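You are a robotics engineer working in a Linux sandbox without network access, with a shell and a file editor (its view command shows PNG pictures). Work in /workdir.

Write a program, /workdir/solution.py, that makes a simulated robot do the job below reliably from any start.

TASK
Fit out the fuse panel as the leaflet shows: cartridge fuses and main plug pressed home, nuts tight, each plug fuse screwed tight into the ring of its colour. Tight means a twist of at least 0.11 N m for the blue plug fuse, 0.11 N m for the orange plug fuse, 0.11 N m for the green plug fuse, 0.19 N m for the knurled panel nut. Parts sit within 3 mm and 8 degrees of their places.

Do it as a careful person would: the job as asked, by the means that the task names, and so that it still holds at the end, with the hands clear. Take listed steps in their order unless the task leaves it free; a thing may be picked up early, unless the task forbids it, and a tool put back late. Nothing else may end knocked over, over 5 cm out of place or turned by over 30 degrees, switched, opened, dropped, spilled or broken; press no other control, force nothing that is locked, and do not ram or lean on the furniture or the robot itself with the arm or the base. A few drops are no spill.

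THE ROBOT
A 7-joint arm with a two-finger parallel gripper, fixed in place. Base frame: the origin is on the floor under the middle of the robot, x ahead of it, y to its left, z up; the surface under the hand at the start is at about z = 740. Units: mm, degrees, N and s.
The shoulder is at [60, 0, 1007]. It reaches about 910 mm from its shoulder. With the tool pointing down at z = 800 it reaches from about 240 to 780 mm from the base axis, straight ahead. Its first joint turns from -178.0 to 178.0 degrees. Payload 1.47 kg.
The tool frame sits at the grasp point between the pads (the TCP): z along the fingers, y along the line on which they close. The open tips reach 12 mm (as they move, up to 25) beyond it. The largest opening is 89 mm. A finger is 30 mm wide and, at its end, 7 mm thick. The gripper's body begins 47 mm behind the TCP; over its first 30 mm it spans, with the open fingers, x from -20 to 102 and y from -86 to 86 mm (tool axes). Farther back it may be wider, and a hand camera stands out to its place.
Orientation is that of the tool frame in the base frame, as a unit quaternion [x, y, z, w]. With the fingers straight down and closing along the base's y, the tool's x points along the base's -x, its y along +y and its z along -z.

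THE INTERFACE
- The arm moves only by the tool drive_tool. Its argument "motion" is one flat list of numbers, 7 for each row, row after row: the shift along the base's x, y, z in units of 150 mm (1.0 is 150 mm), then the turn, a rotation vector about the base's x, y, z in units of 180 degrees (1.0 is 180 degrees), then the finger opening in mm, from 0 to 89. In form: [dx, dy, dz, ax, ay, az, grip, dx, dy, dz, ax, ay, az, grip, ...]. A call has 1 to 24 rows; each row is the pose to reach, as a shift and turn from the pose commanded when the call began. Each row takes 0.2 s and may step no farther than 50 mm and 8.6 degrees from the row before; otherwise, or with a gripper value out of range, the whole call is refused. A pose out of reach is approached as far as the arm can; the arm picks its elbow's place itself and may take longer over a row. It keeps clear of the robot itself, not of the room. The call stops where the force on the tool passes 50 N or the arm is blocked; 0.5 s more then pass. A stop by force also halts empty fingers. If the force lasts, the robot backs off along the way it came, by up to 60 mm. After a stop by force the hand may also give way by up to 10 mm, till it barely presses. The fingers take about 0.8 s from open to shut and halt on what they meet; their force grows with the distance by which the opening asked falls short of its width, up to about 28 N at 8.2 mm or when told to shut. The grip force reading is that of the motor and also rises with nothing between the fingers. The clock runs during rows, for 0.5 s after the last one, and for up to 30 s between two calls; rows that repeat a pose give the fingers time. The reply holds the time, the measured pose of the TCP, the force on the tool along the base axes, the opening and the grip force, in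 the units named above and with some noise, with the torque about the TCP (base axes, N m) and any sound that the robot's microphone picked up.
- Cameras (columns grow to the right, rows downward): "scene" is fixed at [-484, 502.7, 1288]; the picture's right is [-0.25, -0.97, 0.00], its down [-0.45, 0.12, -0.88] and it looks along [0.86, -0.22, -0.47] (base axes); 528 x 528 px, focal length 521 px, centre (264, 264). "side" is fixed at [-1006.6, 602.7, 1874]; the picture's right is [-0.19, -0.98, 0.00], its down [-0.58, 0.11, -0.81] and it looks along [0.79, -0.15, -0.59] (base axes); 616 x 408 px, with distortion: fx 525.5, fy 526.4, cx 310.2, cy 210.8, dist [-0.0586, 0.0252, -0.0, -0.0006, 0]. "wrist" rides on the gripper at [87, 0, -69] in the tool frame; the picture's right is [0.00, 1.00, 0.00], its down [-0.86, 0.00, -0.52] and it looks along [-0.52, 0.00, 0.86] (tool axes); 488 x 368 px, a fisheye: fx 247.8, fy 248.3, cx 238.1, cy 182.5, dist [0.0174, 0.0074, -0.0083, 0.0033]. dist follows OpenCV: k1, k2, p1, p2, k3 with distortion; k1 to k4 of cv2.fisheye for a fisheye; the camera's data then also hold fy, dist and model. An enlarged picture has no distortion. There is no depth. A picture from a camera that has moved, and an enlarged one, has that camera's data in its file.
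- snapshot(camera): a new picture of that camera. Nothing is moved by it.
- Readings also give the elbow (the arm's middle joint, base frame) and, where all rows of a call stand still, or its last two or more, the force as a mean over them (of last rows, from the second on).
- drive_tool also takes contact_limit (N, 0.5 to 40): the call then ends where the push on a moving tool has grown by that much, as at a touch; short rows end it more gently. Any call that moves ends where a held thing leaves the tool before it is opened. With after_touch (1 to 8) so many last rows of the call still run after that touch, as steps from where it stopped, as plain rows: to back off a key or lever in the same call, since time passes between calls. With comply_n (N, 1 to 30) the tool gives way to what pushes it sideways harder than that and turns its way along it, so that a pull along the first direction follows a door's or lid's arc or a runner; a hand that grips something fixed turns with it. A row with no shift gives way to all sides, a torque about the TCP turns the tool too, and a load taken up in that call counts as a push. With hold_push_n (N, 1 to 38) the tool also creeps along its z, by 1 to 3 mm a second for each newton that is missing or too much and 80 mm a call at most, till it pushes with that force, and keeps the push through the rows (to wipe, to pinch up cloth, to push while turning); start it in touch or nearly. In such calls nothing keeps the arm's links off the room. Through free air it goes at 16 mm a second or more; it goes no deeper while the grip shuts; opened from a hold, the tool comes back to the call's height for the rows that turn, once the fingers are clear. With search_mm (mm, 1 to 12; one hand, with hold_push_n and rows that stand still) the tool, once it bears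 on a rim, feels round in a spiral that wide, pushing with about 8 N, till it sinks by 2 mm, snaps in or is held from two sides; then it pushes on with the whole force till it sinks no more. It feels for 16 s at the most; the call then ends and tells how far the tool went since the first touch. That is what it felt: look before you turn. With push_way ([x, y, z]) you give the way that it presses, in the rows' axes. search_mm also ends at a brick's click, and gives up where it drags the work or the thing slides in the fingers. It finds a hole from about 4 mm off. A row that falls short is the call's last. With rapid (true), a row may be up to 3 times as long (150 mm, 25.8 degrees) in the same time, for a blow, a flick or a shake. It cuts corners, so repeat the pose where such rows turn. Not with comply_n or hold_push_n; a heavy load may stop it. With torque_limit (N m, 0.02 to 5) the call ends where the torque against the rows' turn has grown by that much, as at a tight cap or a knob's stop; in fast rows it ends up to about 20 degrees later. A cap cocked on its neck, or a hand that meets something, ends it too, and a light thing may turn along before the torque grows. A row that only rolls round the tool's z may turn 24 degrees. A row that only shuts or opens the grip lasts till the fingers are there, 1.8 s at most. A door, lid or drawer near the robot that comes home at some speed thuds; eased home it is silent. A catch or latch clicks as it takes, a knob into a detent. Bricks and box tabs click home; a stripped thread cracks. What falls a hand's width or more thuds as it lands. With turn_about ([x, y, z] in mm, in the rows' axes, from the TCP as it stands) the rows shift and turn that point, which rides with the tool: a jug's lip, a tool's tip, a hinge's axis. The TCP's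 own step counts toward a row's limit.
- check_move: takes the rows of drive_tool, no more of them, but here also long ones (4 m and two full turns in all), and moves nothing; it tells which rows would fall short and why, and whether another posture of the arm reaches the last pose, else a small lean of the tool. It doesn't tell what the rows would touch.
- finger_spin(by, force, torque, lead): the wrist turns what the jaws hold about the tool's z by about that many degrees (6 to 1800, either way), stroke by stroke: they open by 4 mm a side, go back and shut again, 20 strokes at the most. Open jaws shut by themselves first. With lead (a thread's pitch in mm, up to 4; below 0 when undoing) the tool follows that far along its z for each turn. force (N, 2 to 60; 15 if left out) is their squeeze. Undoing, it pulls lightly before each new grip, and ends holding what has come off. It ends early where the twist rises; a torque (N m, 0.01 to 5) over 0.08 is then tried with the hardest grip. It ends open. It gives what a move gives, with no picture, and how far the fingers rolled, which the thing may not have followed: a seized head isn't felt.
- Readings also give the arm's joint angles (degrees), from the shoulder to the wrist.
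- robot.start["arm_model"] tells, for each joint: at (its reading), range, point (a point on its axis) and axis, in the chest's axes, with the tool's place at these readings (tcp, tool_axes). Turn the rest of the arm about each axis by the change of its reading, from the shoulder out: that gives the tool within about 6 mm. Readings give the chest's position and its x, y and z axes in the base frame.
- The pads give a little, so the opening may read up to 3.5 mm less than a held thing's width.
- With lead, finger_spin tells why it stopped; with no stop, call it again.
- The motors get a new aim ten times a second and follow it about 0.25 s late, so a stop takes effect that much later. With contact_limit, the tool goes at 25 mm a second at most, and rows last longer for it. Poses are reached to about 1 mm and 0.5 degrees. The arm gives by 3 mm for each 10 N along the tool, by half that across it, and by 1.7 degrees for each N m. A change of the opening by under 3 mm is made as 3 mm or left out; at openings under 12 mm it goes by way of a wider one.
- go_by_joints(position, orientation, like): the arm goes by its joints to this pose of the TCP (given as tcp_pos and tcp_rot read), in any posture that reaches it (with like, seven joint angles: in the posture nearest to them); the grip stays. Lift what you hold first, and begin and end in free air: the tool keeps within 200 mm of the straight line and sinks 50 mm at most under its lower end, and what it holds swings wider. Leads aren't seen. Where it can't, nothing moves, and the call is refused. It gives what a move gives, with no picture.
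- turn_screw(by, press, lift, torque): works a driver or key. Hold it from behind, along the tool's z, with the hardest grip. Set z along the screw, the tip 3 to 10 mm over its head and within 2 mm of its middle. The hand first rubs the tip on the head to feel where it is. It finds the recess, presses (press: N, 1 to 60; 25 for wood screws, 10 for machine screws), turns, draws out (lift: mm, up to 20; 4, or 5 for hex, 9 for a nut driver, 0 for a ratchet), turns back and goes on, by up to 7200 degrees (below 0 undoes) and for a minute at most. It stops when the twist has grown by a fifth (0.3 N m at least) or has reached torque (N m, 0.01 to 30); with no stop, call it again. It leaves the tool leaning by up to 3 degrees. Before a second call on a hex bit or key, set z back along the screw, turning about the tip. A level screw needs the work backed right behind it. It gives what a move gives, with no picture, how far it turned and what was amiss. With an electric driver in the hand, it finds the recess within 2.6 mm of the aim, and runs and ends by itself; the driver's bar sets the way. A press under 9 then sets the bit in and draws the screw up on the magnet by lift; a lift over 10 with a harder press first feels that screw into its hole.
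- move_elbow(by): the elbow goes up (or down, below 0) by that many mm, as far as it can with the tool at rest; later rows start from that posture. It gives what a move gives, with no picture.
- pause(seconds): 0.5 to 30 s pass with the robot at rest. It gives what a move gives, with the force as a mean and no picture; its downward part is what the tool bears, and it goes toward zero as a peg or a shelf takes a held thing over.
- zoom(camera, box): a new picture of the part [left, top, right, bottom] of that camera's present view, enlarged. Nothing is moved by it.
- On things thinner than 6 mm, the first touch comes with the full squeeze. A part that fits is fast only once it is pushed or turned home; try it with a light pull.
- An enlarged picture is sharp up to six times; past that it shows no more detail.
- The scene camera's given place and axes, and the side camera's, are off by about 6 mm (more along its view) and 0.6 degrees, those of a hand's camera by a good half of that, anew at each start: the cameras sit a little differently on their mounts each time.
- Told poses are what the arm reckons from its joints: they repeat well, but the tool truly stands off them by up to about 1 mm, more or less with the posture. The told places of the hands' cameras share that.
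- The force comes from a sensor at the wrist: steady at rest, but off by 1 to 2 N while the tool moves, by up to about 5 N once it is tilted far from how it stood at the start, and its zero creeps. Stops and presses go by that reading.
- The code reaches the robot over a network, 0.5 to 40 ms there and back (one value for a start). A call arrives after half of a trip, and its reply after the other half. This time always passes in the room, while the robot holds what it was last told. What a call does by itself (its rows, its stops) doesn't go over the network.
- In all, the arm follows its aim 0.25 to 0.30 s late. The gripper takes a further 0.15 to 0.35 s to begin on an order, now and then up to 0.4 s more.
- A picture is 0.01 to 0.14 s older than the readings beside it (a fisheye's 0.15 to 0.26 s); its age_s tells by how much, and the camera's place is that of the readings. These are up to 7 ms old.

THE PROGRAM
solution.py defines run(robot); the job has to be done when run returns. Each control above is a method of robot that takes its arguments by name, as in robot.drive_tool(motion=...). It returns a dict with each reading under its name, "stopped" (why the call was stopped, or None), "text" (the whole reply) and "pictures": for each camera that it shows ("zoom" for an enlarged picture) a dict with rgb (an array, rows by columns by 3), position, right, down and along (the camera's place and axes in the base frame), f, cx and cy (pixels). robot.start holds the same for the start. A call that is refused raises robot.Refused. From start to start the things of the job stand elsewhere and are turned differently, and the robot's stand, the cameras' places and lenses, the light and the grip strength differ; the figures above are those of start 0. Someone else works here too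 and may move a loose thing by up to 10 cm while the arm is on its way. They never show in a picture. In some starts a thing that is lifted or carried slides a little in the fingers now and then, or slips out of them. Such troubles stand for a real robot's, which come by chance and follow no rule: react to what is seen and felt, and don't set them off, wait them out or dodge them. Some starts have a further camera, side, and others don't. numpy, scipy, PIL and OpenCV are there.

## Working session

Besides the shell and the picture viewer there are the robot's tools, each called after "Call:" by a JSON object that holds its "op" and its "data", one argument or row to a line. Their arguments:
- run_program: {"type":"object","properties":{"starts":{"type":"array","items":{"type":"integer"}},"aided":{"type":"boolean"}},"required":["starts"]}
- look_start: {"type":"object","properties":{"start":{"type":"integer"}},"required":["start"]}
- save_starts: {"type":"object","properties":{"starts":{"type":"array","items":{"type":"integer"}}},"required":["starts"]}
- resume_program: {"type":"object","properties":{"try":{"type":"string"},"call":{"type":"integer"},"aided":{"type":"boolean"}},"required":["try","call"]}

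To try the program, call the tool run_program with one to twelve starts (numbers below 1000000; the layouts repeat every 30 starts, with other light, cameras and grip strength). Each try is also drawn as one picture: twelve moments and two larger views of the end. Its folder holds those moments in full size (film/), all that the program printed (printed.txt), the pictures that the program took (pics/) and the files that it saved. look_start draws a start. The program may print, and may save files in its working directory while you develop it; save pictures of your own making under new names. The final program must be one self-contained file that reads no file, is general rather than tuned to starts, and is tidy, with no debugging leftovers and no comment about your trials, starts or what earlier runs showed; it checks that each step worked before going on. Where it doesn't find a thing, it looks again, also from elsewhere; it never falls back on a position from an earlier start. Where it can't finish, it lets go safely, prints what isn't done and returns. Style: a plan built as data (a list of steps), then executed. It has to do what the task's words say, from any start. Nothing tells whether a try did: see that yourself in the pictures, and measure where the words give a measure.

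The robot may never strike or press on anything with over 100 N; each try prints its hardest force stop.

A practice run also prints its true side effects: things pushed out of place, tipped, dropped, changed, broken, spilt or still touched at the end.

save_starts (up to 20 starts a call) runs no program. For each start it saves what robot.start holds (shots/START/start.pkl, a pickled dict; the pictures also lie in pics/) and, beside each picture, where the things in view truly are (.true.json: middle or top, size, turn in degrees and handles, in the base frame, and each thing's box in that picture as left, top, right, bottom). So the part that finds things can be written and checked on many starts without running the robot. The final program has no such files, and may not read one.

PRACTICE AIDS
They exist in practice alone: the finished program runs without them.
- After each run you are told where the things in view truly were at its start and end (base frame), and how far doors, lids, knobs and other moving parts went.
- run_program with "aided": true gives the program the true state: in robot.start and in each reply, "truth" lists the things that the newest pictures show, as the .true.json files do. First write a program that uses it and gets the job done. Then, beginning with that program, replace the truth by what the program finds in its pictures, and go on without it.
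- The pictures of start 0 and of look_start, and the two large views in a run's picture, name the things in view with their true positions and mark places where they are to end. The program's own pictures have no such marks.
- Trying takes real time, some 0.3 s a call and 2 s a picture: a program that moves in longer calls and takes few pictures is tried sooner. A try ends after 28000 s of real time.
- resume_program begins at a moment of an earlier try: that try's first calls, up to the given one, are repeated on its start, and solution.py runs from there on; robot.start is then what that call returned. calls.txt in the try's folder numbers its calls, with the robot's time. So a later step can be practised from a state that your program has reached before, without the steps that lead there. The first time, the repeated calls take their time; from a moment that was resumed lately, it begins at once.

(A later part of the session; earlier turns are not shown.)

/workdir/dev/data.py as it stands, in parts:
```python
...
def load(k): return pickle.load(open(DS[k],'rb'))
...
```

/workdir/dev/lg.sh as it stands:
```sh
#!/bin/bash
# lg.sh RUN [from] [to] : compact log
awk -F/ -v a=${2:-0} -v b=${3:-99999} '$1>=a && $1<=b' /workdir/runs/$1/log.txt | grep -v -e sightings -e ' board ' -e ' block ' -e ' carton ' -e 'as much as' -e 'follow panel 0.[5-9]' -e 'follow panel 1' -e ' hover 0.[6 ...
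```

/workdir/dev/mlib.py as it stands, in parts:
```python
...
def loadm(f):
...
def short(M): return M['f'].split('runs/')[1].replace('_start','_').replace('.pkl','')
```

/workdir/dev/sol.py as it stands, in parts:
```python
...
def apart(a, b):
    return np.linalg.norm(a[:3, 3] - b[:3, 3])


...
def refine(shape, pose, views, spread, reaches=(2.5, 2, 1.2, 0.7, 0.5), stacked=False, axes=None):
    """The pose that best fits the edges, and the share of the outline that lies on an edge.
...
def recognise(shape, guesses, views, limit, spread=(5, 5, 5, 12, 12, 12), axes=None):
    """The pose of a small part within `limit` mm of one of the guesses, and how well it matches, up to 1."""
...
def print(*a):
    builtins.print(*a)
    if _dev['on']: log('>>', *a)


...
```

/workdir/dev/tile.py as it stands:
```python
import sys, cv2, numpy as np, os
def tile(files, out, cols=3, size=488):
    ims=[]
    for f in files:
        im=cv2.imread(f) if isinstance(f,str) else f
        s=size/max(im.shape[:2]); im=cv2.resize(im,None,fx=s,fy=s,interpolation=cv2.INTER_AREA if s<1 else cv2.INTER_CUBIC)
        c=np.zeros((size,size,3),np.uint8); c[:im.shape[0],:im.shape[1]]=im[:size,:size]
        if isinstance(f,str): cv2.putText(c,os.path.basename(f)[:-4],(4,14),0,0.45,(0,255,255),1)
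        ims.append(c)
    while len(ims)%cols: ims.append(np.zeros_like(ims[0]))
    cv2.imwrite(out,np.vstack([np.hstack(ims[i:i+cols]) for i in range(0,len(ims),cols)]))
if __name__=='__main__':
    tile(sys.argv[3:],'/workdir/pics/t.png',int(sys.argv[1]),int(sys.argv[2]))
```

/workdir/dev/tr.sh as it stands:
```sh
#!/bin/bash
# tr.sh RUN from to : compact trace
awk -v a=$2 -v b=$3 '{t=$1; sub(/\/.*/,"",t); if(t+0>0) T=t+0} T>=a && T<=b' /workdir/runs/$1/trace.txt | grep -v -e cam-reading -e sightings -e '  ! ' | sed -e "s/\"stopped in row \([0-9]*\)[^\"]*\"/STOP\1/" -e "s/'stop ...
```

```bash
cd /workdir; ls runs/025_start34/ | grep -E "^d" | tail -4; ls runs/025_start34/film* ; bash dev/lg.sh 025_start37 470 560 170 | grep -v "follow panel" | head -40; ls runs/025_start36 | grep "^d" | sed -n '60,110p' | tr '\n' ' '
```

```text
d189_1324_fuse.jpg
d190_1324_fuse.jpg
d191_1330_fuse.jpg
d192_1330_fuse.jpg
runs/025_start34/film.png

runs/025_start34/film:
00_0s.png
01_43s.png
02_98s.png
03_147s.png
04_212s.png
05_326s.png
06_456s.png
07_701s.png
08_824s.png
09_965s.png
10_1193s.png
11_1340s.png
471 in hand nut 0.56 [-9.05 0.44 -10.66 0.67 -3.93 -0.55] held [-8.07 0.34 14.5] at [-137.8 0.5 91.2] tilt 4.2 err [0.2 0.6 14.6] t1
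471 in hand nut 0.48 [-8.92 0.62 -11.05 0.85 -7.2 -0.69] held [-8.35 0.51 14.16] at [-137.9 0.6 91.7] tilt 7.4 err [0.1 0.8 15.] t1
476 felt [0. 0.] height 19.07 side [-1.16 1.25] [-0.66 1.15] [-0.1 -0.9 0.6]
480 felt [-0.25 0.97] height 19.27 side [-0.76 1.25] [-0.76 1.25] [-1.2 -0.4 0.9]
484 felt [-1.12 0.74] height 19.27 side [-0.16 1.35] [-0.66 1.25] [1.1 -1. 1.1]
489 felt [-0.51 1.93] height 19.07 side [-0.46 1.85] [-0.66 1.85] [-0.6 -1.9 2.7]
494 felt [-1.38 1.71] height 19.17 side [-0.76 1.95] [-0.76 1.75] [1.9 -1.1 1.2]
498 felt [0.62 1.2] height 19.37 side [-0.26 1.55] [-0.06 1.45] [-1.8 -0.6 1.4]
503 felt [-0.87 -0.23] height 18.87 side [-0.26 0.85] [-0.36 0.85] [-0.4 0.4 0.7]
508 felt [0.36 2.16] height 18.87 side [-0.06 2.05] [0.14 1.95] [-3.1 -3.1 2.]
512 felt [-1.99 0.51] height 18.67 side [-0.66 1.25] [-0.66 1.45] [0.4 -0.6 0.4]
513 >> nut 1: there is no place to set the nut down
513 ===== nut 1 1
516 >> while setting it down: there is no place to set the nut down
549 inspect 0.74 at [-138.5 -0.1 50.8] tilt 0.6 err [0.2 -0.1 1.2] t0
549 sits 1.41 7.45 0.47
d068_637_nut.jpg d069_639_nut.jpg d070_639_nut.jpg d071_639_nut.jpg d072_639_nut.jpg d073_639_nut.jpg d074_639_nut.jpg d075_648_nut.jpg d076_648_nut.jpg d077_653_nut.jpg d078_653_nut.jpg d079_661_nut.jpg d080_661_nut.jpg d081_671_nut.jpg d082_671_nut.jpg d083_679_nut.jpg d084_679_nut.jpg d085_686_nut.jpg d086_686_nut.jpg d087_686_nut.jpg d088_686_nut.jpg d089_686_nut.jpg d090_686_nut.jpg d091_695_nut.jpg d092_698_nut.jpg d093_701_nut.jpg d094_701_nut.jpg d095_701_nut.jpg d096_701_nut.jpg d097_701_nut.jpg d098_701_nut.jpg d099_726_panel.jpg d101_740_panel.jpg d102_740_nut.jpg d103_742_nut.jpg d104_742_nut.jpg d105_742_nut.jpg d106_742_nut.jpg d107_742_nut.jpg d108_742_nut.jpg d109_753_nut.jpg d110_753_nut.jpg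 d111_758_nut.jpg d112_758_nut.jpg d113_764_nut.jpg d114_764_nut.jpg d115_774_nut.jpg d116_774_nut.jpg d117_779_nut.jpg d118_779_nut.jpg d119_779_nut.jpg 
```

```bash
cd /workdir; python3 dev/tile.py 3 420 runs/025_start34/film/11_1340s.png runs/025_start34/d192_1330_fuse.jpg runs/025_start36/d068_637_nut.jpg runs/025_start36/d070_639_nut.jpg runs/025_start36/d078_653_nut.jpg runs/025_start36/film/11*.png; bash dev/lg.sh 025_start37 420 472 200 | grep -v "follow panel"; bash dev/lg.sh 025_start36 600 702 200 | grep -v "follow panel"
```

```text
424 in hand cover 0.89 [0.1 1.21 0.48 -0.12 -0.13 -0.05] held [-0.31 4.74 31.25] at [1. -0. 69.2] tilt 0.2 err [-0.2 -0.2 -0.1] t0
430 felt [0. 0.] height -0.32 side [0.22 0.25] [0.02 0.25] [0.1 0.1 -1.4]
440 examine cover 0.90 at [-0.2 -0.5 33.7] tilt 0.1 err [-0.3 -0.7 0.4] t0
440 sits 0.74 0.09 0.19
440 ===== nut 1 0
443 examine nut 0.81 at [-184.4 -38.6 10.2] tilt 52.4 err [-0.4 -0.1 -0.5] t53
447 examine nut 0.71 at [-183.8 -38.2 10.5] tilt 54.1 err [0.3 -0.2 -0.1] t53
447 grip cost 50.36 onward -2.22 width 23.70 gap 16 pitch 40.00 posture [518.76 -86.29 14.11 14.07]
471 in hand nut 0.56 [-9.05 0.44 -10.66 0.67 -3.93 -0.55] held [-8.07 0.34 14.5] at [-137.8 0.5 91.2] tilt 4.2 err [0.2 0.6 14.6] t1
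471 in hand nut 0.48 [-8.92 0.62 -11.05 0.85 -7.2 -0.69] held [-8.35 0.51 14.16] at [-137.9 0.6 91.7] tilt 7.4 err [0.1 0.8 15.] t1
601 TEST DROP at [92.3 -8.6 86.6] tilt 0.3 err [157. -167.7 42.9] t0
604 >> nut 2: test drop
604 ===== nut 2 1
637 inspect 0.13 at [141.9 -6.2 44.6] tilt 19.0 err [50.9 -19.1 18.] t51
639 combed 0.41 at [93.7 -24.7 35.8] tilt 148.0 err [3.7 1.8 9.1] t51
639 combed 0.42 at [92.7 -24.7 34.5] tilt 153.2 err [3. 2.4 7.8] t51
639 combed 0.38 at [59.1 26.2 60.4] tilt 123.0 err [14.9 62.2 33.7] t51
639 combed 0.64 at [110.2 -35.2 65.9] tilt 157.5 err [8. -17.4 39.2] t51
639 combed 0.12 at [122.5 -3. 51.9] tilt 20.7 err [39.5 -3.2 25.2] t51
639 combed 0.31 at [146.5 51.3 40.6] tilt 29.2 err [94.7 18.5 13.9] t51
648 examine nut 0.61 at [109.2 -40.5 69.8] tilt 160.5 err [3.7 -20.4 43.1] t51
653 examine nut 0.29 at [113.4 -34.3 70.8] tilt 46.3 err [10.9 -19. 44.1] t51
661 examine nut 0.29 at [-519.7 226. 15.6] tilt 74.6 err [-113.4 430.7 -28.1] t0
671 examine nut 0.00 at [339.8 -195.6 10.6] tilt 49.3 err [58.2 -292.9 -16.] t51
679 examine nut 0.26 at [-497.8 -310.1 11.7] tilt 150.6 err [-475.2 34.5 -31.9] t0
686 combed 0.50 at [-145.1 -12.2 35.4] tilt 63.8 err [-15.1 -2.2 -8.2] t0
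686 combed 0.94 at [-136.7 -0.3 45.] tilt 1.9 err [-0.7 0.3 1.3] t0
686 combed 0.26 at [-137.5 56.7 40.5] tilt 24.2 err [38.8 41.3 -3.1] t0
686 combed 0.14 at [-74.5 -45.6 44.2] tilt 26.4 err [11.6 -75.6 0.5] t0
686 combed 0.36 at [-100.6 -0.2 52.1] tilt 67.7 err [25. -25.1 8.5] t0
686 combed 0.25 at [-84.6 43.4 46.] tilt 2.9 err [67.1 -5.4 2.4] t0
695 examine nut 0.93 at [-137.4 -2.2 40.] tilt 1.8 err [-2.6 -0.5 -3.7] t0
698 examine nut 0.85 at [-136.6 -0.1 44.3] tilt 2.2 err [-0.5 0.4 0.6] t0
701 combed 0.38 at [-32.2 -11.7 54.4] tilt 124.4 err [65.5 -81.3 10.8] t0
701 combed 0.39 at [-35.2 -11.2 51.9] tilt 127.2 err [63.7 -78.9 8.3] t0
701 combed 0.43 at [-37.5 8.8 40.7] tilt 168.5 err [76.1 -63.2 -2.9] t0
701 combed 0.23 at [11.2 -50.8 50.7] tilt 21.3 err [-73.2 41.3 24.] t51
701 combed 0.22 at [18.7 -1.1 49.2] tilt 76.9 err [-32.9 71.3 22.5] t51
701 combed 0.22 at [7. 42.5 54.] tilt 123.6 err [-10.5 110.4 27.3] t51
701 >> nut 2: the nut is not where it was seen
701 ===== nut 2 2
```

View /workdir/pics/t.png

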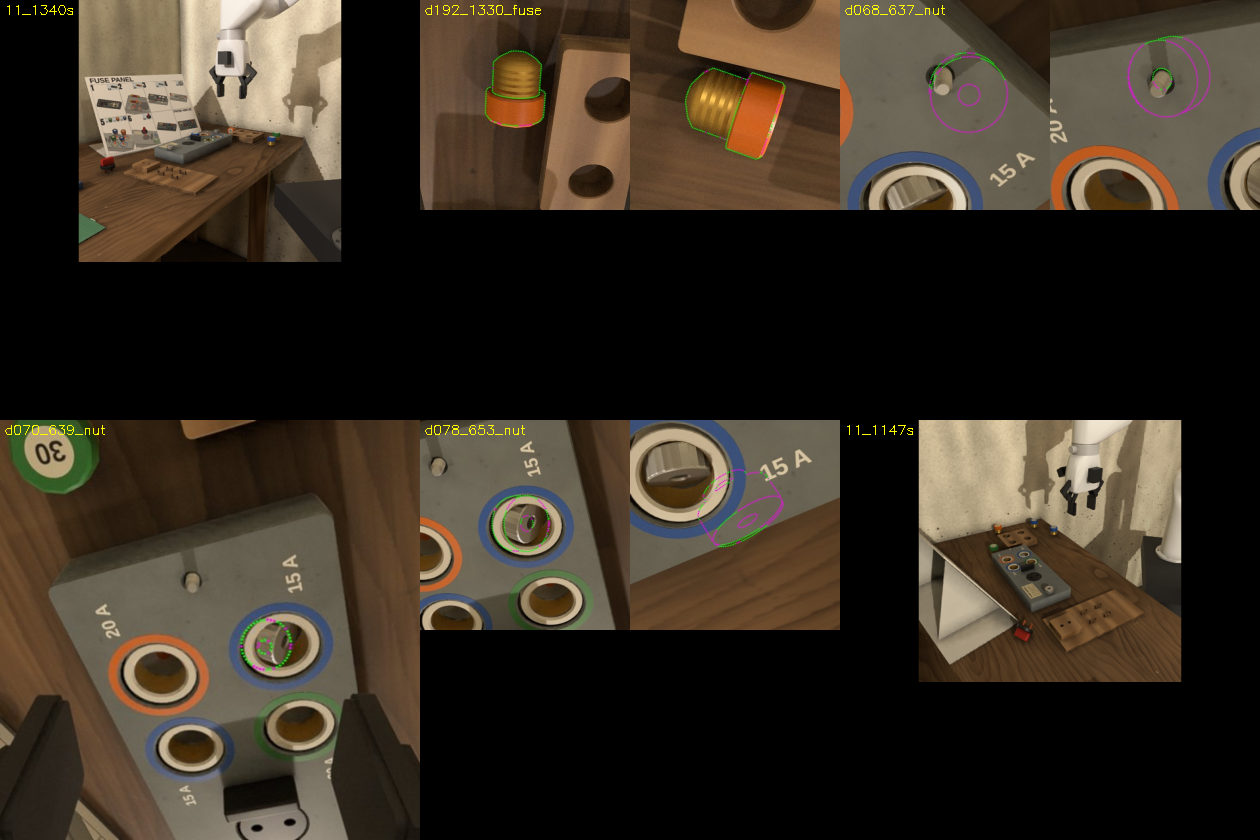

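```bash
cd /workdir; ls runs/025_start37 | grep -E "^d0.._4[4-7]" ; python3 dev/tile.py 3 420 $(ls runs/025_start37/d0*_4[4-7]*nut.jpg); bash dev/tr.sh 025_start37 447 476 170
```

```text
d054_440_cover.jpg
d055_440_panel.jpg
d056_443_nut.jpg
d057_443_nut.jpg
d058_447_nut.jpg
d059_447_nut.jpg
d060_458_nut.jpg
d061_471_nut.jpg
d062_471_nut.jpg
d063_471_panel.jpg
447/494 examine nut 0.71 at [-183.8 -38.2 10.5] tilt 54.1 err [0.3 -0.2 -0.1] t53
447/495 grip cost 50.36 onward -2.22 width 23.70 gap 16 pitch 40.00 posture [518.76 -86.29 14.11 14.07]
 451.7 1 p [426. 415.3 830.] lag [0.48 -0.27 -0.15] F [0.4 -0.5 0.0] Mz 0.05 w 39.6 q [55 17 -3 134 21 -1 50] 
 457.2 24 p [462.1 438.2 829.] lag [0.14 -0.4 -0.59] F [0.2 0.0 0.2] Mz 0.0 w 39.6 q [16 38 33 96 -7 52 -88] 
 457.9 1 p [462.1 438.1 829.1] lag [0.14 -0.3 -0.69] F [0.2 0.0 0.0] Mz 0.0 w 39.6 q [16 38 33 96 -7 52 -88] 
458/504 hover 0.61 [-0.03 0.59 0.02]
 460.0 3 {c: 5} p [456.3 443.9 795.9] lag [0.37 -0.11 -0.17] F [0.2 0.2 -0.1] Mz 0.0 w 39.6 q [18 41 32 96 -8 48 -87] 
 461.6 5 {c: 4} p [453.6 447.1 782.] lag [0.71 -0.53 -0.3] F [0.2 0.1 0.4] Mz 0.01 w 39.6 q [18 42 31 97 -9 46 -86] 
 463.1 5 {c: 4} p [452.9 448.3 774.8] lag [0.56 -0.94 -0.01] F [0.3 -0.2 0.0] Mz 0.0 w 39.6 q [19 43 31 97 -9 46 -86] 
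 464.2 1 p [452.9 448.3 774.9] lag [0.56 -0.94 -0.11] F [0.4 -0.1 0.3] Mz 0.01 w 23.2 q [19 43 31 97 -9 46 -86] 
 466.2 3 {c: 9} p [452.9 447.4 811.3] lag [0.56 -0.04 -0.51] F [0.4 0.0 -0.2] Mz 0.01 w 23.2 q [17 39 33 96 -8 50 -86] 
 467.2 0 elbow p [453.4 447.2 811.2] lag [0. 0. 0.] F [0.2 -0.2 -0.2] Mz 0.0 w 23.2 q [26 37 22 96 2 49 -92] ['out of reach approached as far as the arm can: row 1']
 471.1 16 p [492.3 443.3 837.5] lag [0.61 -0.5 0.14] F [0.3 -0.3 -0.3] Mz 0.03 w 23.2 q [53 26 -7 114 -74 18 -80] 
471/521 in hand nut 0.56 [-9.05 0.44 -10.66 0.67 -3.93 -0.55] held [-8.07 0.34 14.5] at [-137.8 0.5 91.2] tilt 4.2 err [0.2 0.6 14.6] t1
471/521 in hand nut 0.48 [-8.92 0.62 -11.05 0.85 -7.2 -0.69] held [-8.35 0.51 14.16] at [-137.9 0.6 91.7] tilt 7.4 err [0.1 0.8 15.] t1
471/523 follow panel 0.60 [3.36 2.33 -0.43 0.08 -0.11 0.]
 473.1 4 p [495.1 442.5 812.1] lag [2.37 -1.36 -3.22] F [-4.5 -2.1 6.1] Mz 0.03 w 23.2 q [50 29 -5 113 -69 16 -84] 
 473.8 1 p [495.2 442.4 811.8] lag [3.66 -2.11 -8.57] F [-8.3 -4.6 13.9] Mz -0.03 w 23.2 q [50 29 -5 113 -70 16 -83] 
 474.6 1 p [495.7 442.9 810.8] lag [3.16 -3.25 -10.57] F [-8.3 -5.2 16.4] Mz -0.01 w 23.2 q [50 30 -6 113 -71 15 -82] 
 475.9 12 {c: 3.5} p [496.2 442.8 810.] lag [2.66 -3.15 -25.07] F [-0.1 -0.9 0.6] Mz 0.04 w 23.2 q [50 30 -6 113 -72 15 -82] [STOP4]
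476/534 felt [0. 0.] height 19.07 side [-1.16 1.25] [-0.66 1.15] [-0.1 -0.9 0.6]
```

View /workdir/pics/t.png

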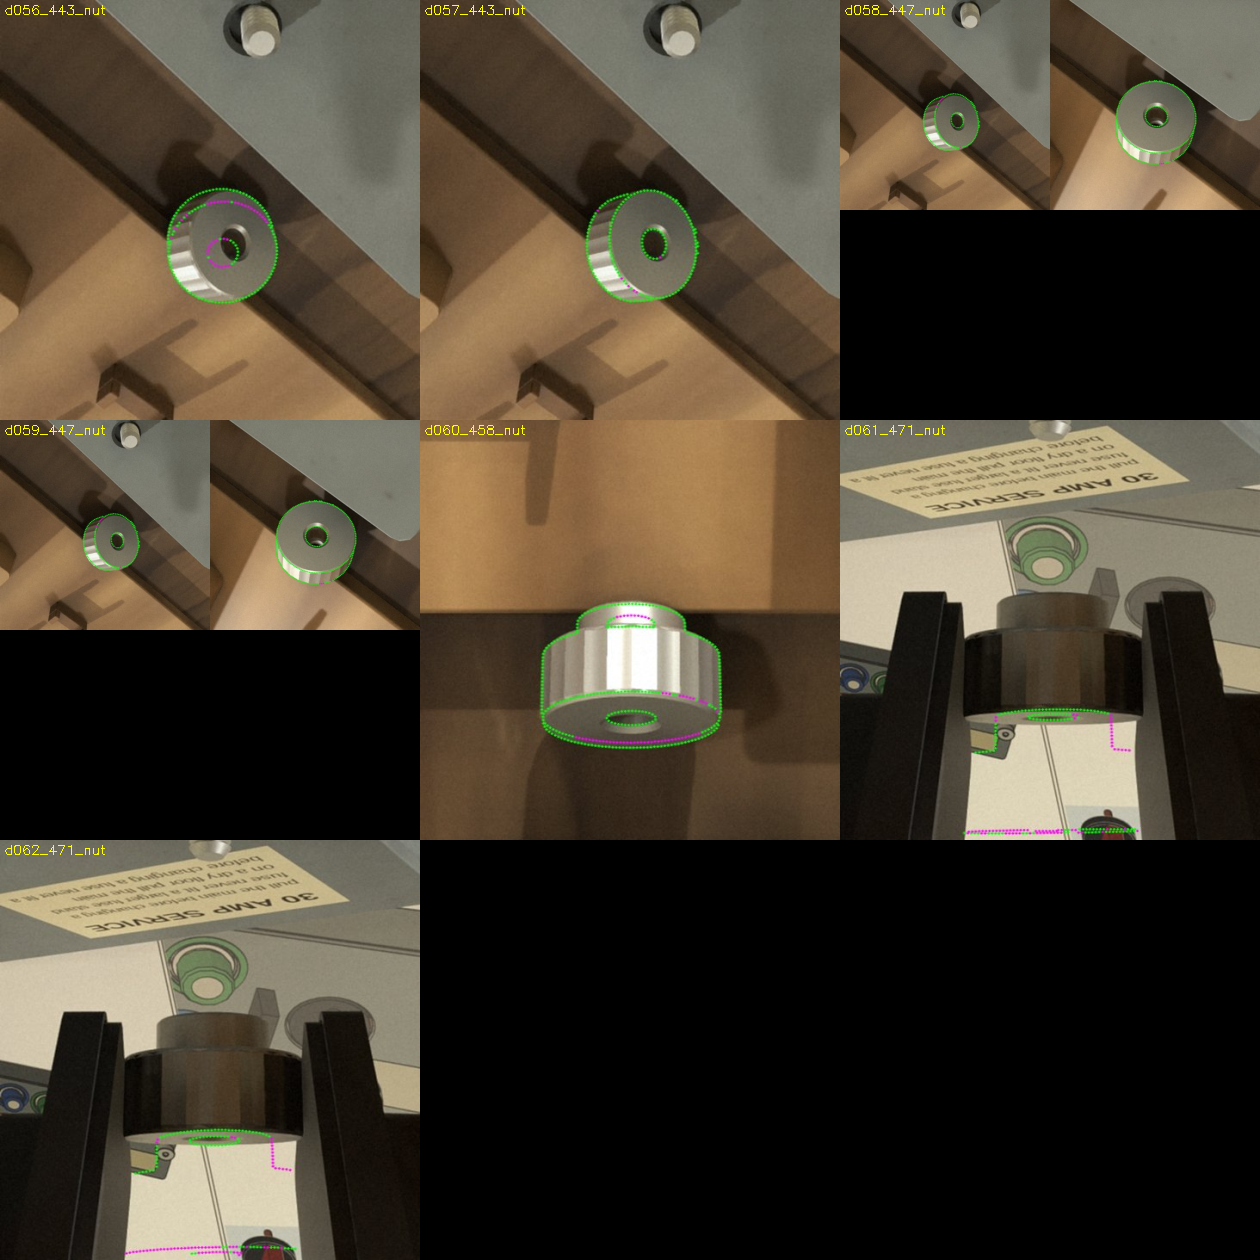

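```bash
cd /workdir; sed -n 1,388p src/c_vision.py
```

```text
# ---------------------------------------------------------------- vision
# A look rates each pixel from 0 to 1 by its log colour, taken relative to the bench's wood:
# u is red over green, v is blue over green, l is brightness.

def plainness(u, v):
    return ramp(v - u, 0.2, 0.36) * ramp(v - u, 0.95, 0.75) * ramp(u + v, -0.45, -0.25)


LOOKS = {
    'blue': lambda u, v, l: ramp(v - u, 0.8, 1.05),
    'green': lambda u, v, l: ramp(-u - v / 2, 0.4, 0.6) * ramp(v, 0.3, 0.1),
    'orange': lambda u, v, l: ramp(u, 0.15, 0.27) * ramp(v, -0.2, -0.35),
    'red': lambda u, v, l: ramp(u, 0.22, 0.4) * ramp(v, -0.22, -0.08),
    'copper': lambda u, v, l: ramp(u, 0.12, 0.25) * ramp(v, 0.05, -0.08),
    'brass': lambda u, v, l: ramp(v + 1.3 * u, -0.18, -0.35) * ramp(np.abs(u), 0.33, 0.2),
    'grey': lambda u, v, l: plainness(u, v),
    'steel': lambda u, v, l: plainness(u, v) * ramp(l, -0.55, -0.15),
    'polish': lambda u, v, l: plainness(u, v) * ramp(l, -0.35, 0.15),
    'black': lambda u, v, l: ramp(v - u - l / 4, 0.2, 0.36) * ramp(l, -0.05, -0.4),
    'label': lambda u, v, l: ramp(v - u, 0.1, 0.25) * ramp(v - u, 0.95, 0.75) * ramp(u, -0.6, -0.45),
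    'light': lambda u, v, l: ramp(v - u, 0.1, 0.25) * ramp(l, 0.1, 0.45),
    'dark': lambda u, v, l: ramp(l, 0.1, -0.35),
    'wood': lambda u, v, l: ramp(np.abs(v - u + 0.05), 0.4, 0.25) * ramp(np.abs(v + 1.3 * u), 0.3, 0.2),
    'pine': lambda u, v, l: ramp(v - u, 0.25, 0.1) * ramp(l, -0.25, 0.15),
    'navy': lambda u, v, l: ramp(v - u, 0.6, 0.85),
    'foreign': lambda *colour: 1 - np.maximum(LOOKS['wood'](*colour), LOOKS['pine'](*colour)),
    'ruddy': lambda u, v, l: ramp(u, 0.12, 0.25) * ramp(v + u, -0.1, 0.05),
    'shine': lambda u, v, l: plainness(u, v) * ramp(l - v + u, -0.8, 0.8),
    'pale': lambda u, v, l: ramp(l + v - u, -1, 2),
    'ring': lambda *colour: np.max([LOOKS[name](*colour) for name in COLOURS], axis=0),
}
COLOURS = ('blue', 'orange', 'green')
SHADES = {'light': 1, 'dark': -1}
FAINT = {'steel': 0.6, 'polish': 1.0, 'pine': 0.5, 'black': 0.3}


def log_colour(rgb):
    return np.log(np.asarray(rgb, np.float32) + 6)


class Eye:
    """What is known of one camera: the error of its told place and how wood looks to it."""

    def __init__(self, picture):
        self.fix = np.eye(4)
        self.learn_wood(picture['rgb'].reshape(-1, 3))

    def learn_wood(self, pixels):
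        colour = log_colour(pixels)
        self.wood = log_colour((100, 72, 46))
        for radius in (0.2, 0.15, 0.12):
            off = colour - self.wood
            woody = (np.hypot(off[:, 0] - off[:, 1], off[:, 2] - off[:, 1]) < radius) & (np.abs(off[:, 1]) < 0.6)
            if woody.any():
                self.wood = np.median(colour[woody], axis=0)


class View:
    """One picture; `cover` holds the solids that hide parts of it."""

    def __init__(self, picture, eye, cover=()):
        self.picture, self.eye, self.cover = picture, eye, list(cover)
        self.size = picture['rgb'].shape[:2]
        self.focal = np.array([picture['f'], picture.get('fy', picture['f'])])
        self.centre = np.array([picture['cx'], picture['cy']]) - 0.5
        self.fisheye = picture.get('model') == 'fisheye'
        axes = np.array([picture['right'], picture['down'], picture['along']]).T
        self.told = frame(picture['position'], Rotation.from_matrix(axes).as_matrix())
        self.smooth = cv2.GaussianBlur(picture['rgb'].astype(np.float32), (0, 0), 0.8)
        self.maps = {}

    @property
    def pose(self):
        return self.told @ self.eye.fix

    def project(self, points, told=False):
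        local = carry(inverse(self.told if told else self.pose), points)
        flat, depth = local[..., :2], local[..., 2:]
        if not self.fisheye:
            return flat / np.maximum(depth, 1.0) * self.focal + self.centre
        off = np.arctan2(np.linalg.norm(flat, axis=-1, keepdims=True), depth)
        bent = off * np.polyval([*self.picture['dist'][::-1], 1], np.minimum(off, 1.3) ** 2)
        return unit(flat) * bent * self.focal + self.centre

    def ray(self, pixel):
        return unit(self.pose[:3, :3] @ np.r_[(pixel - self.centre) / self.focal, 1])

    def pixels_per_mm(self, point):
        return self.focal[0] / np.linalg.norm(point - self.pose[:3, 3])

    def look(self, name):
        if name not in self.maps:
            colour = log_colour(self.smooth) - self.eye.wood
            red, green, blue = np.moveaxis(colour, 2, 0)
            self.maps[name] = LOOKS[name](red - green, blue - green, colour.mean(2)).astype(np.float32)
        return self.maps[name]

    def seen(self):
        """1 where the picture shows the room, 0 where it is hidden or blank."""
        hidden = (paint([self.project(solid) for solid in self.cover], self.size) > 0).astype(np.uint8)
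        if self.fisheye:
            rows, columns = np.indices(self.size)
            hidden[np.hypot(columns - self.centre[0], rows - self.centre[1]) > 1.02 * self.focal[0]] = 1
        return 1 - cv2.dilate(hidden, np.ones((7, 7), np.uint8)).astype(np.float32)


class Chart:
    """Several views laid out on one level plane, as if seen from straight above."""

    def __init__(self, views, plane, half, step):
        self.views, self.plane, self.step = views, plane, step
        xs, ys = np.meshgrid(*[np.arange(-h, h + step / 2, step) for h in half])
        self.points = carry(plane, np.dstack([xs, ys, 0 * xs]))
        self.sources = [view.project(self.points).astype(np.float32) for view in views]
        self.weights = [self.lay(view.seen(), source) * unit(view.pose[:3, 3] - self.points)[..., 2] ** 2
                        for view, source in zip(views, self.sources)]
        self.seen, self.maps = (sum(self.weights) > 0.02).astype(np.float32), {}

    @staticmethod
    def lay(image, source):
        return cv2.remap(image, source, None, cv2.INTER_LINEAR)

    def look(self, name):
        if name not in self.maps:
            total = sum(self.lay(view.look(name), source) * weight
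                        for view, source, weight in zip(self.views, self.sources, self.weights))
            self.maps[name] = (total / (sum(self.weights) + 1e-6)).astype(np.float32)
        return self.maps[name]

    def mean(self, name, zone, least=0.7):
        """The mean of a look over the seen part of a zone, with the zone's middle at each point."""
        total, area = (correlate(image, zone) for image in (self.look(name) * self.seen, self.seen))
        return total / np.maximum(area, least * zone.sum())

    def scores(self, shape, heading):
        """From 0 to 1 at each point: how well each of the shape's looks stands out where it should."""
        outlines = [carry(spin(z=heading), points)[:, :2] / self.step for _, points in shape]
        reach = int(np.abs(np.vstack(outlines)).max() + 2)
        labels = paint([outline + reach for outline in outlines], (2 * reach + 1,) * 2)
        contrasts = []
        for name in {look for look, _ in shape if look}:
            own = pieces_of(shape, name)[labels]
            contrasts.append(self.mean(name, own) - self.mean(name, (labels > 0) & ~own))
        return np.exp(np.mean(np.log(np.clip(contrasts, 0.02, 1)), axis=0))

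    def blobs(self, marks):
        """Where round patches, each of a look and radius, stand out on all sides: (contrast, point)."""
        contrasts = []
        for name, radius in marks:
            outer = int((1.4 * radius + 10) / self.step)
            xs, ys = np.meshgrid(*[np.arange(-outer, outer + 1) * self.step] * 2)
            distance = np.hypot(xs, ys)
            ring = (distance > 1.4 * radius + 2) & (distance <= outer * self.step)
            around = np.max([self.mean(name, ring & (side >= 0), 0.05) for side in (xs, -xs, ys, -ys)], axis=0)
            contrasts.append(self.mean(name, distance <= radius) - around)
        contrast = np.exp(np.mean(np.log(np.clip(contrasts, 0.005, 1)), axis=0))
        peaks = (contrast == cv2.dilate(contrast, np.ones((int(44 / self.step),) * 2, np.uint8))) & (contrast > 0.07)
        return list(zip(contrast[peaks], self.points[peaks]))


def best_match(charts, shape, headings):
    """The best score of a shape in charts of one plane, and its pose there."""
    found = []
    for heading in headings:
        score = np.mean([chart.scores(shape, heading) for chart in charts], axis=0)
        at = np.unravel_index(np.argmax(score), score.shape)
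        found.append((score[at], frame(charts[0].points[at], charts[0].plane[:3, :3]) @ spin(z=heading)))
    return max(found, key=lambda entry: entry[0])


def pieces_of(shape, name):
    return np.array([False] + [look == name for look, _ in shape])


def paint(outlines, size):
    """A picture of piece numbers, from 1 on, with later pieces over earlier ones."""
    labels = np.zeros(size, np.uint8)
    for number, outline in enumerate(outlines, 1):
        hull = cv2.convexHull(np.round(np.clip(outline, -2e4, 2e4) * 16).astype(np.int32))
        cv2.fillConvexPoly(labels, hull, number, shift=4)
    return labels


def stencils(shape, labels, border):
    """For each look, +1 where the shape shows it and less than 0 in a border round the shape."""
    square = np.ones((2 * border + 1,) * 2, np.uint8)
    around = (cv2.dilate(labels, square) > 0) & (labels == 0)
    rim = cv2.dilate(around.astype(np.uint8), np.ones((5, 5), np.uint8)) > 0
    for name in {look for look, _ in shape if look}:
        own = pieces_of(shape, name)[labels]
        beside = cv2.dilate((own & rim).astype(np.uint8), square) > 0
        yield name, own.astype(np.float32) - 0.5 * (around & beside).astype(np.float32)


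def ordered(shape, pose, view, stacked):
    """The pieces of a stack along its own z, far ones first."""
    if not stacked:
        return shape
    level = carry(inverse(pose), view.pose[:3, 3])[2]
    return sorted(shape, key=lambda piece: -abs(level - piece[1][:, 2].mean()) - (piece[0] != 'dark') * 3)


def sample(image, pixels):
    return map_coordinates(image, [pixels[..., 1], pixels[..., 0]], order=1)


def outline_points(view, shape, pose):
    """Points along the visible outline of each piece, with their outward normals in the picture."""
    outlines = [view.project(carry(pose, points)) for _, points in shape]
    labels, seen = paint(outlines, view.size), view.seen()
    for number, ((look, points), outline) in enumerate(zip(shape, outlines), 1):
        if look is None:
            continue
        hull = cv2.convexHull(outline.astype(np.float32), returnPoints=False)[:, 0]
        loop = np.r_[hull, hull[0]]
        run = np.r_[0, np.cumsum(np.linalg.norm(np.diff(outline[loop], axis=0), axis=1))]
        steps = np.linspace(0, run[-1], int(np.clip(run[-1] / 4, 12, 150)), endpoint=False)
        model, ahead = (np.stack([np.interp(steps + d, run, points[loop, k]) for k in range(3)], 1)
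                        for d in (0.1, 0.2))
        pixels = view.project(carry(pose, model))
        normals = unit(view.project(carry(pose, ahead)) - pixels)[:, ::-1] * (1, -1)
        inside = np.all((pixels > 5) & (pixels < np.array(view.size[::-1]) - 6), axis=1)
        model, pixels, normals = model[inside], pixels[inside], normals[inside]
        inner, outer = (labels[tuple(np.round(pixels + d * normals).astype(int).T[::-1])] for d in (-1.5, 2.5))
        alike = pieces_of(shape, look) & (look not in SHADES)
        keep = (inner == number) & (outer < number) & ~alike[outer] & (sample(seen, pixels) > 0.99)
        if keep.any():
            yield look, model[keep], pixels[keep], normals[keep]


def edge_marks(view, shape, pose, reach):
    """Pairs the shape's outline with the picture's edges that lie within `reach` mm of it."""
    span = max(1.5, reach * view.pixels_per_mm(pose[:3, 3]))
    offsets = np.arange(-np.ceil(span) - 3, np.ceil(span) + 3.1, 0.5)
    rows = [np.zeros((0, 8))]
    for look, model, pixels, normals in outline_points(view, shape, pose):
        line = pixels[:, None] + normals[:, None] * offsets[:, None]
        colour = np.sqrt(np.stack([sample(view.smooth[..., k], line) for k in range(3)], -1) + 6)
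        drop = (colour[:, 4:-6] - colour[:, 6:-4])
        if look in SHADES:
            strength = SHADES[look] * drop.sum(2) / np.sqrt(3)
        else:
            member = sample(view.look(look), line)
            gate = np.maximum(ramp(member[:, :-10] - member[:, 10:], 0.1, 0.5), FAINT.get(look, 0))
            strength = np.linalg.norm(drop, axis=2) * gate
        peak = np.argmax(strength[:, 1:-1], axis=1) + 1
        before, top, after = (strength[np.arange(len(peak)), peak + k] for k in (-1, 0, 1))
        offset = offsets[5 + peak] + 0.25 * (before - after) / np.minimum(before - 2 * top + after, -1e-6)
        weight = ramp(top, 0.12, 0.4) * (top >= np.maximum(before, after))
        offset = np.where(weight > 0, offset, 0)
        rows.append(np.c_[model, pixels + normals * offset[:, None], normals, weight])
    return np.vstack(rows)


def misses(view, pose, marks):
    return np.sum((view.project(carry(pose, marks[:, :3])) - marks[:, 3:5]) * marks[:, 5:7], axis=1)


def adjust(shape, place, views, spread, reaches, stacked=False):
    """Finds the values x, each within about its spread, for which place(x) fits the views' edges."""
    x, spread = np.zeros(len(spread)), np.array(spread, float)
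    for reach in reaches:
        pose = place(x)
        marks = [edge_marks(view, ordered(shape, pose, view, stacked), pose, reach) for view in views]
        trust = np.concatenate([m[:, 7] for m in marks])
        slack = np.concatenate([np.full(len(m), max(0.5, reach * view.pixels_per_mm(pose[:3, 3]) / 3))
                                for view, m in zip(views, marks)])

        def errors(values):
            trial = place(values)
            return np.concatenate([misses(view, trial, m) for view, m in zip(views, marks)]) / slack

        slope = np.stack([errors(x + 0.01 * step) for step in np.eye(len(x))], 1)
        error = errors(x)
        slope = (slope - error[:, None]) / 0.01
        change = np.zeros(len(x))
        for _ in range(4):
            weight = trust / (1 + (error + slope @ change) ** 2) / 4
            normal = slope.T @ (slope * weight[:, None]) + np.diag(spread ** -2)
            change = -np.linalg.solve(normal, slope.T @ (weight * error) + x / spread ** 2)
        x = x + change
    hits = (trust > 0.2) & (np.abs(error + slope @ change) < 2)
    return place(x), hits.mean() if len(hits) >= 20 else 0.0


def refine(shape, pose, views, spread, reaches=(2.5, 2, 1.2, 0.7, 0.5), stacked=False, axes=None):
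    """The pose that best fits the edges, and the share of the outline that lies on an edge.

    The spread is that of a shift and a turn in `axes` (the base's if left out). In a single view a small
    part may also seem 2 % larger or smaller than it is, so that its size says little of its distance.
    """
    pivot = frame(pose[:3, 3], None if axes is None else axes[:3, :3])

    def place(x):
        return pivot @ nudge(x[:6]) @ inverse(pivot) @ pose @ frame(axes=np.eye(3) * (1 + x[6] / 100))

    found, fit = adjust(shape, place, views, (*spread, 2 if stacked and len(views) == 1 else 0.001), reaches, stacked)
    return frame(found[:3, 3], unit(found[:3, :3])), fit


def calibrate(eye, shape, pose, views):
    """Corrects the hand camera's told place so that a known shape fits all views at once."""
    def place(x):
        eye.fix = nudge(x[6:])
        return pose @ nudge(x[:6])

    spread = (15, 15, 0.15, 0.05, 0.05, 5, 5, 5, 6, 0.5, 0.5, 0.5)
    return adjust(shape, place, views, spread, (9, 7, 5, 3, 2, 1.2, 0.8, 0.8))


def grain(image, faint):
    """The direction of the edge at each pixel, as the cosine and sine of twice its angle; 0 where there is none."""
    across, down = (np.atleast_3d(cv2.Sobel(image, cv2.CV_32F, *order)) / 8 for order in ((1, 0), (0, 1)))
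    total = np.sum(across ** 2 + down ** 2, axis=2) + faint ** 2
    return np.sum(across ** 2 - down ** 2, axis=2) / total, np.sum(2 * across * down, axis=2) / total


def correlate(image, stencil):
    return cv2.filter2D(image, -1, stencil.astype(np.float32), borderType=cv2.BORDER_CONSTANT)


class Patch:
    """The part of an enlarged view around one point, scaled down for matching."""

    RESOLUTION, HALF = 1.3, 70

    def __init__(self, view, point):
        self.view, self.scale = view, self.RESOLUTION / view.pixels_per_mm(point)
        self.offset = self.HALF - view.project(point) * self.scale
        self.seen, self.maps = self.lay(view.seen()), {}
        inner = cv2.erode(self.seen, np.ones((3, 3)))
        self.grain = [part * inner for part in grain(self.lay(np.sqrt(view.smooth + 6)), 0.3)]

    def lay(self, image):
        soft = cv2.GaussianBlur(image, (0, 0), 0.4 / self.scale)
        return cv2.warpAffine(soft, np.c_[np.eye(2) * self.scale, self.offset], (2 * self.HALF + 1,) * 2)

    def look(self, name):
        if name not in self.maps:
            self.maps[name] = (2 * self.lay(self.view.look(name)) - 1) * self.seen
        return self.maps[name]

    def match(self, shape, pose, limit):
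        """The shape's best match within `limit` mm: its score, the share of its colours that agree, its ray."""
        shape = ordered(shape, pose, self.view, True)
        middle = self.view.project(pose[:3, 3])
        outlines = [(self.view.project(carry(pose, points)) - middle) * self.scale for _, points in shape]
        reach = int(np.abs(np.vstack(outlines)).max() + 4)
        labels = paint([outline + reach for outline in outlines], (2 * reach + 1,) * 2)
        colours = area = 0
        for name, stencil in stencils(shape, labels, 2):
            colours = colours + correlate(self.look(name), stencil)
            area = area + correlate(self.seen, np.abs(stencil))
        drawing = np.dstack([labels == number for number in range(len(shape) + 1)]).astype(np.float32)
        lines = grain(cv2.GaussianBlur(drawing, (0, 0), 0.7), 0.3)
        score = colours + 3 * sum(correlate(seen, drawn) for seen, drawn in zip(self.grain, lines))
        rows, columns = np.indices(score.shape)
        x, y = middle * self.scale + self.offset
        score[np.hypot(columns - x, rows - y) > max(0.75, limit * self.RESOLUTION)] = -1e9
        at = np.unravel_index(np.argmax(score), score.shape)
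        return score[at], colours[at] / max(area[at], 100), self.view.ray((at[::-1] - self.offset) / self.scale)


def meet(origins, rays, guess):
    """The point nearest to these rays; the guess settles what they leave open."""
    across = [np.eye(3) - np.outer(ray, ray) for ray in rays]
    return np.linalg.solve(sum(across) + 2e-3 * np.eye(3),
                           sum(a @ origin for a, origin in zip(across, origins)) + 2e-3 * guess)


def recognise(shape, guesses, views, limit, spread=(5, 5, 5, 12, 12, 12), axes=None):
    """The pose of a small part within `limit` mm of one of the guesses, and how well it matches, up to 1."""
    point = guesses[0][:3, 3]
    patches = [Patch(view, point) for view in views]
    origins = [view.pose[:3, 3] for view in views]
    rough = []
    for guess in guesses:
        scores, _, rays = zip(*[patch.match(shape, guess, limit) for patch in patches])
        rough.append((sum(scores), frame(meet(origins, rays, point), guess[:3, :3])))
    fine = []
    for pose in guesses[:1] + [pose for _, pose in sorted(rough, key=lambda entry: -entry[0])[:4]]:
        pose, fit = refine(shape, pose, views, spread, (3, 2.5, 2, 1.2, 0.7, 0.5), True, axes)
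        scores, shares, _ = zip(*[patch.match(shape, pose, 0.8) for patch in patches])
        colours = np.mean(shares) + 1.5 * max(0, fit - 0.5)  # a good outline makes up for colours lost in glare
        fine.append((max(sum(scores) + 300, 1) * fit ** 2, pose, fit * ramp(colours, -0.05, 0.2)))
    return max(fine, key=lambda entry: entry[0])[1:]
```

```bash
cd /workdir; cat dev/mlib.py; ls runs/*/m*.pkl | wc -l; du -sh runs; df -h /workdir | tail -1
```

```text
from data import *
NAME={'nut':'knurled panel nut','cover':'panel cover'}
KINDS={k.name:k for k in S.KINDS+[S.PANEL_COVER]}
def loadm(f):
    M=pickle.load(open(f,'rb'))
    pics=[({**p,'rgb':cv2.imdecode(p['rgb'],1)},c) for p,c in M['views']]
    eye=S.Eye(pics[0][0]); eye.fix=M['fix']; eye.wood=M['wood']
    M['views']=[S.View(p,eye,c) for p,c in pics]; M['K']=KINDS[M['kind']]; M['f']=f
    M['ctx']='hand' if M['axes'] is not None else 'hover' if M['spread'][2]==0.25 else 'inspect' if M['limit']==9 else 'examine'
    T=[t for t in M['truth'] if t['name']==NAME.get(M['kind'],M['kind'])]
    g=M['guesses'][0][:3,3]
    M['true']=min(T,key=lambda t:np.linalg.norm(g-t['centre'])) if T else None
    if M['true'] and np.linalg.norm(g-M['true']['centre'])>30: M['true']=None
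    return M
def cases(kind,ctx=None,runs='*'):
    for f in sorted(glob.glob(f'/workdir/runs/{runs}/m*.pkl')):
        M=pickle.load(open(f,'rb'))
        if kind not in M['kind']: continue
        M=loadm(f)
        if ctx is None or M['ctx'] in ctx: yield M
def short(M): return M['f'].split('runs/')[1].replace('_start','_').replace('.pkl','')
2641
4.4G	runs
/dev/vda        252G  5.9G   76G   8% /
```

```bash
cd /workdir/dev; cat > h13.py <<'EOF'
from mlib import *
import re
rows=[]
for f in sorted(glob.glob('/workdir/runs/0[12][0-9]_*/m*.pkl')):
    if int(f.split('runs/')[1][:3])<13: continue
    M=pickle.load(open(f,'rb'))
    if M['axes'] is None or len(M['guesses'])>1 or M['kind']=='cover': continue
    M=loadm(f)
    if not M['true']: continue
    g=M['guesses'][0]; t=np.array(M['true']['centre'])
    p1,fit=S.refine(M['shape'],g,M['views'],M['spread'],(3,2.5,2,1.2,0.7,0.5),True,M['axes'])
    p2,q=S.recognise(M['shape'],M['guesses'],M['views'],12,M['spread'],M['axes'])
    rows.append((short(M),M['kind'][:6],np.linalg.norm(g[:3,3]-t),np.linalg.norm(p1[:3,3]-t),fit,S.apart(p1,g),np.linalg.norm(p2[:3,3]-t),q))
pickle.dump(rows,open('/tmp/h13.pkl','wb'))
print(len(rows))
for r in rows:
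    if r[3]>2.2 or r[6]>2.2 or r[4]<0.65 or r[7]<0.6: print(r[0],r[1],'guess %.1f | direct err %.1f fit %.2f moved %.1f | recog err %.1f q %.2f'%r[2:])
EOF
timeout 560 python3 h13.py
```

```text
291
013_0/m044 blue p guess 0.5 | direct err 1.5 fit 0.48 moved 1.0 | recog err 1.5 q 0.48
013_0/m090 main p guess 1.3 | direct err 1.6 fit 0.59 moved 0.4 | recog err 1.6 q 0.59
013_6/m096 main p guess 1.7 | direct err 1.6 fit 0.55 moved 0.4 | recog err 1.6 q 0.55
013_7/m073 green  guess 1.0 | direct err 1.6 fit 0.51 moved 2.1 | recog err 1.6 q 0.51
013_7/m077 green  guess 4.7 | direct err 5.1 fit 0.48 moved 0.4 | recog err 4.7 q 0.49
013_7/m081 green  guess 9.1 | direct err 7.5 fit 0.42 moved 2.3 | recog err 7.9 q 0.43
013_7/m085 green  guess 3.4 | direct err 3.6 fit 0.47 moved 0.4 | recog err 3.3 q 0.48
013_9/m101 main p guess 2.2 | direct err 2.4 fit 0.90 moved 0.3 | recog err 2.4 q 0.90
014_11/m006 cartri guess 2.4 | direct err 2.4 fit 0.99 moved 0.5 | recog err 2.4 q 0.99
014_11/m028 nut guess 2.6 | direct err 2.5 fit 0.84 moved 0.4 | recog err 2.5 q 0.84
014_11/m038 nut guess 5.0 | direct err 4.3 fit 0.88 moved 2.3 | recog err 3.4 q 0.88
014_11/m047 blue p guess 5.3 | direct err 4.1 fit 0.90 moved 2.2 | recog err 3.3 q 0.90
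014_12/m006 cartri guess 4.0 | direct err 4.0 fit 1.00 moved 3.1 | recog err 2.3 q 1.00
014_12/m029 nut guess 0.4 | direct err 0.7 fit 0.65 moved 0.8 | recog err 0.8 q 0.65
014_12/m032 nut guess 4.1 | direct err 3.4 fit 0.83 moved 3.4 | recog err 2.0 q 0.84
014_12/m049 blue p guess 0.5 | direct err 0.7 fit 0.64 moved 0.4 | recog err 0.7 q 0.64
014_13/m078 main p guess 2.4 | direct err 2.5 fit 0.99 moved 0.2 | recog err 2.5 q 0.99
014_2/m028 nut guess 0.8 | direct err 1.2 fit 0.62 moved 0.9 | recog err 1.2 q 0.64
014_2/m076 main p guess 2.2 | direct err 3.3 fit 0.68 moved 1.9 | recog err 3.3 q 0.68
014_4/m034 nut guess 0.7 | direct err 0.8 fit 0.61 moved 0.7 | recog err 0.8 q 0.61
015_16/m049 nut guess 5.1 | direct err 0.6 fit 0.62 moved 4.6 | recog err 3.6 q 0.65
015_19/m081 orange guess 0.7 | direct err 1.0 fit 0.54 moved 0.7 | recog err 1.0 q 0.54
020_41/m033 nut guess 1.1 | direct err 3.5 fit 0.54 moved 2.5 | recog err 3.0 q 0.55
020_42/m044 blue p guess 1.3 | direct err 1.1 fit 0.52 moved 0.4 | recog err 1.1 q 0.52
020_43/m028 nut guess 0.7 | direct err 2.3 fit 0.50 moved 1.7 | recog err 0.7 q 0.71
020_45/m043 nut guess 0.8 | direct err 2.6 fit 0.58 moved 2.1 | recog err 2.1 q 0.59
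020_47/m035 nut guess 1.2 | direct err 0.8 fit 0.64 moved 0.7 | recog err 0.8 q 0.64
020_49/m038 nut guess 0.7 | direct err 0.8 fit 0.73 moved 0.2 | recog err 0.8 q 0.57
025_37/m061 nut guess 0.4 | direct err 0.7 fit 0.52 moved 0.7 | recog err 14.6 q 0.56
025_37/m131 green  guess 1.3 | direct err 0.7 fit 0.43 moved 1.1 | recog err 0.7 q 0.45
025_37/m162 main p guess 0.4 | direct err 0.5 fit 0.62 moved 0.6 | recog err 0.5 q 0.62
```

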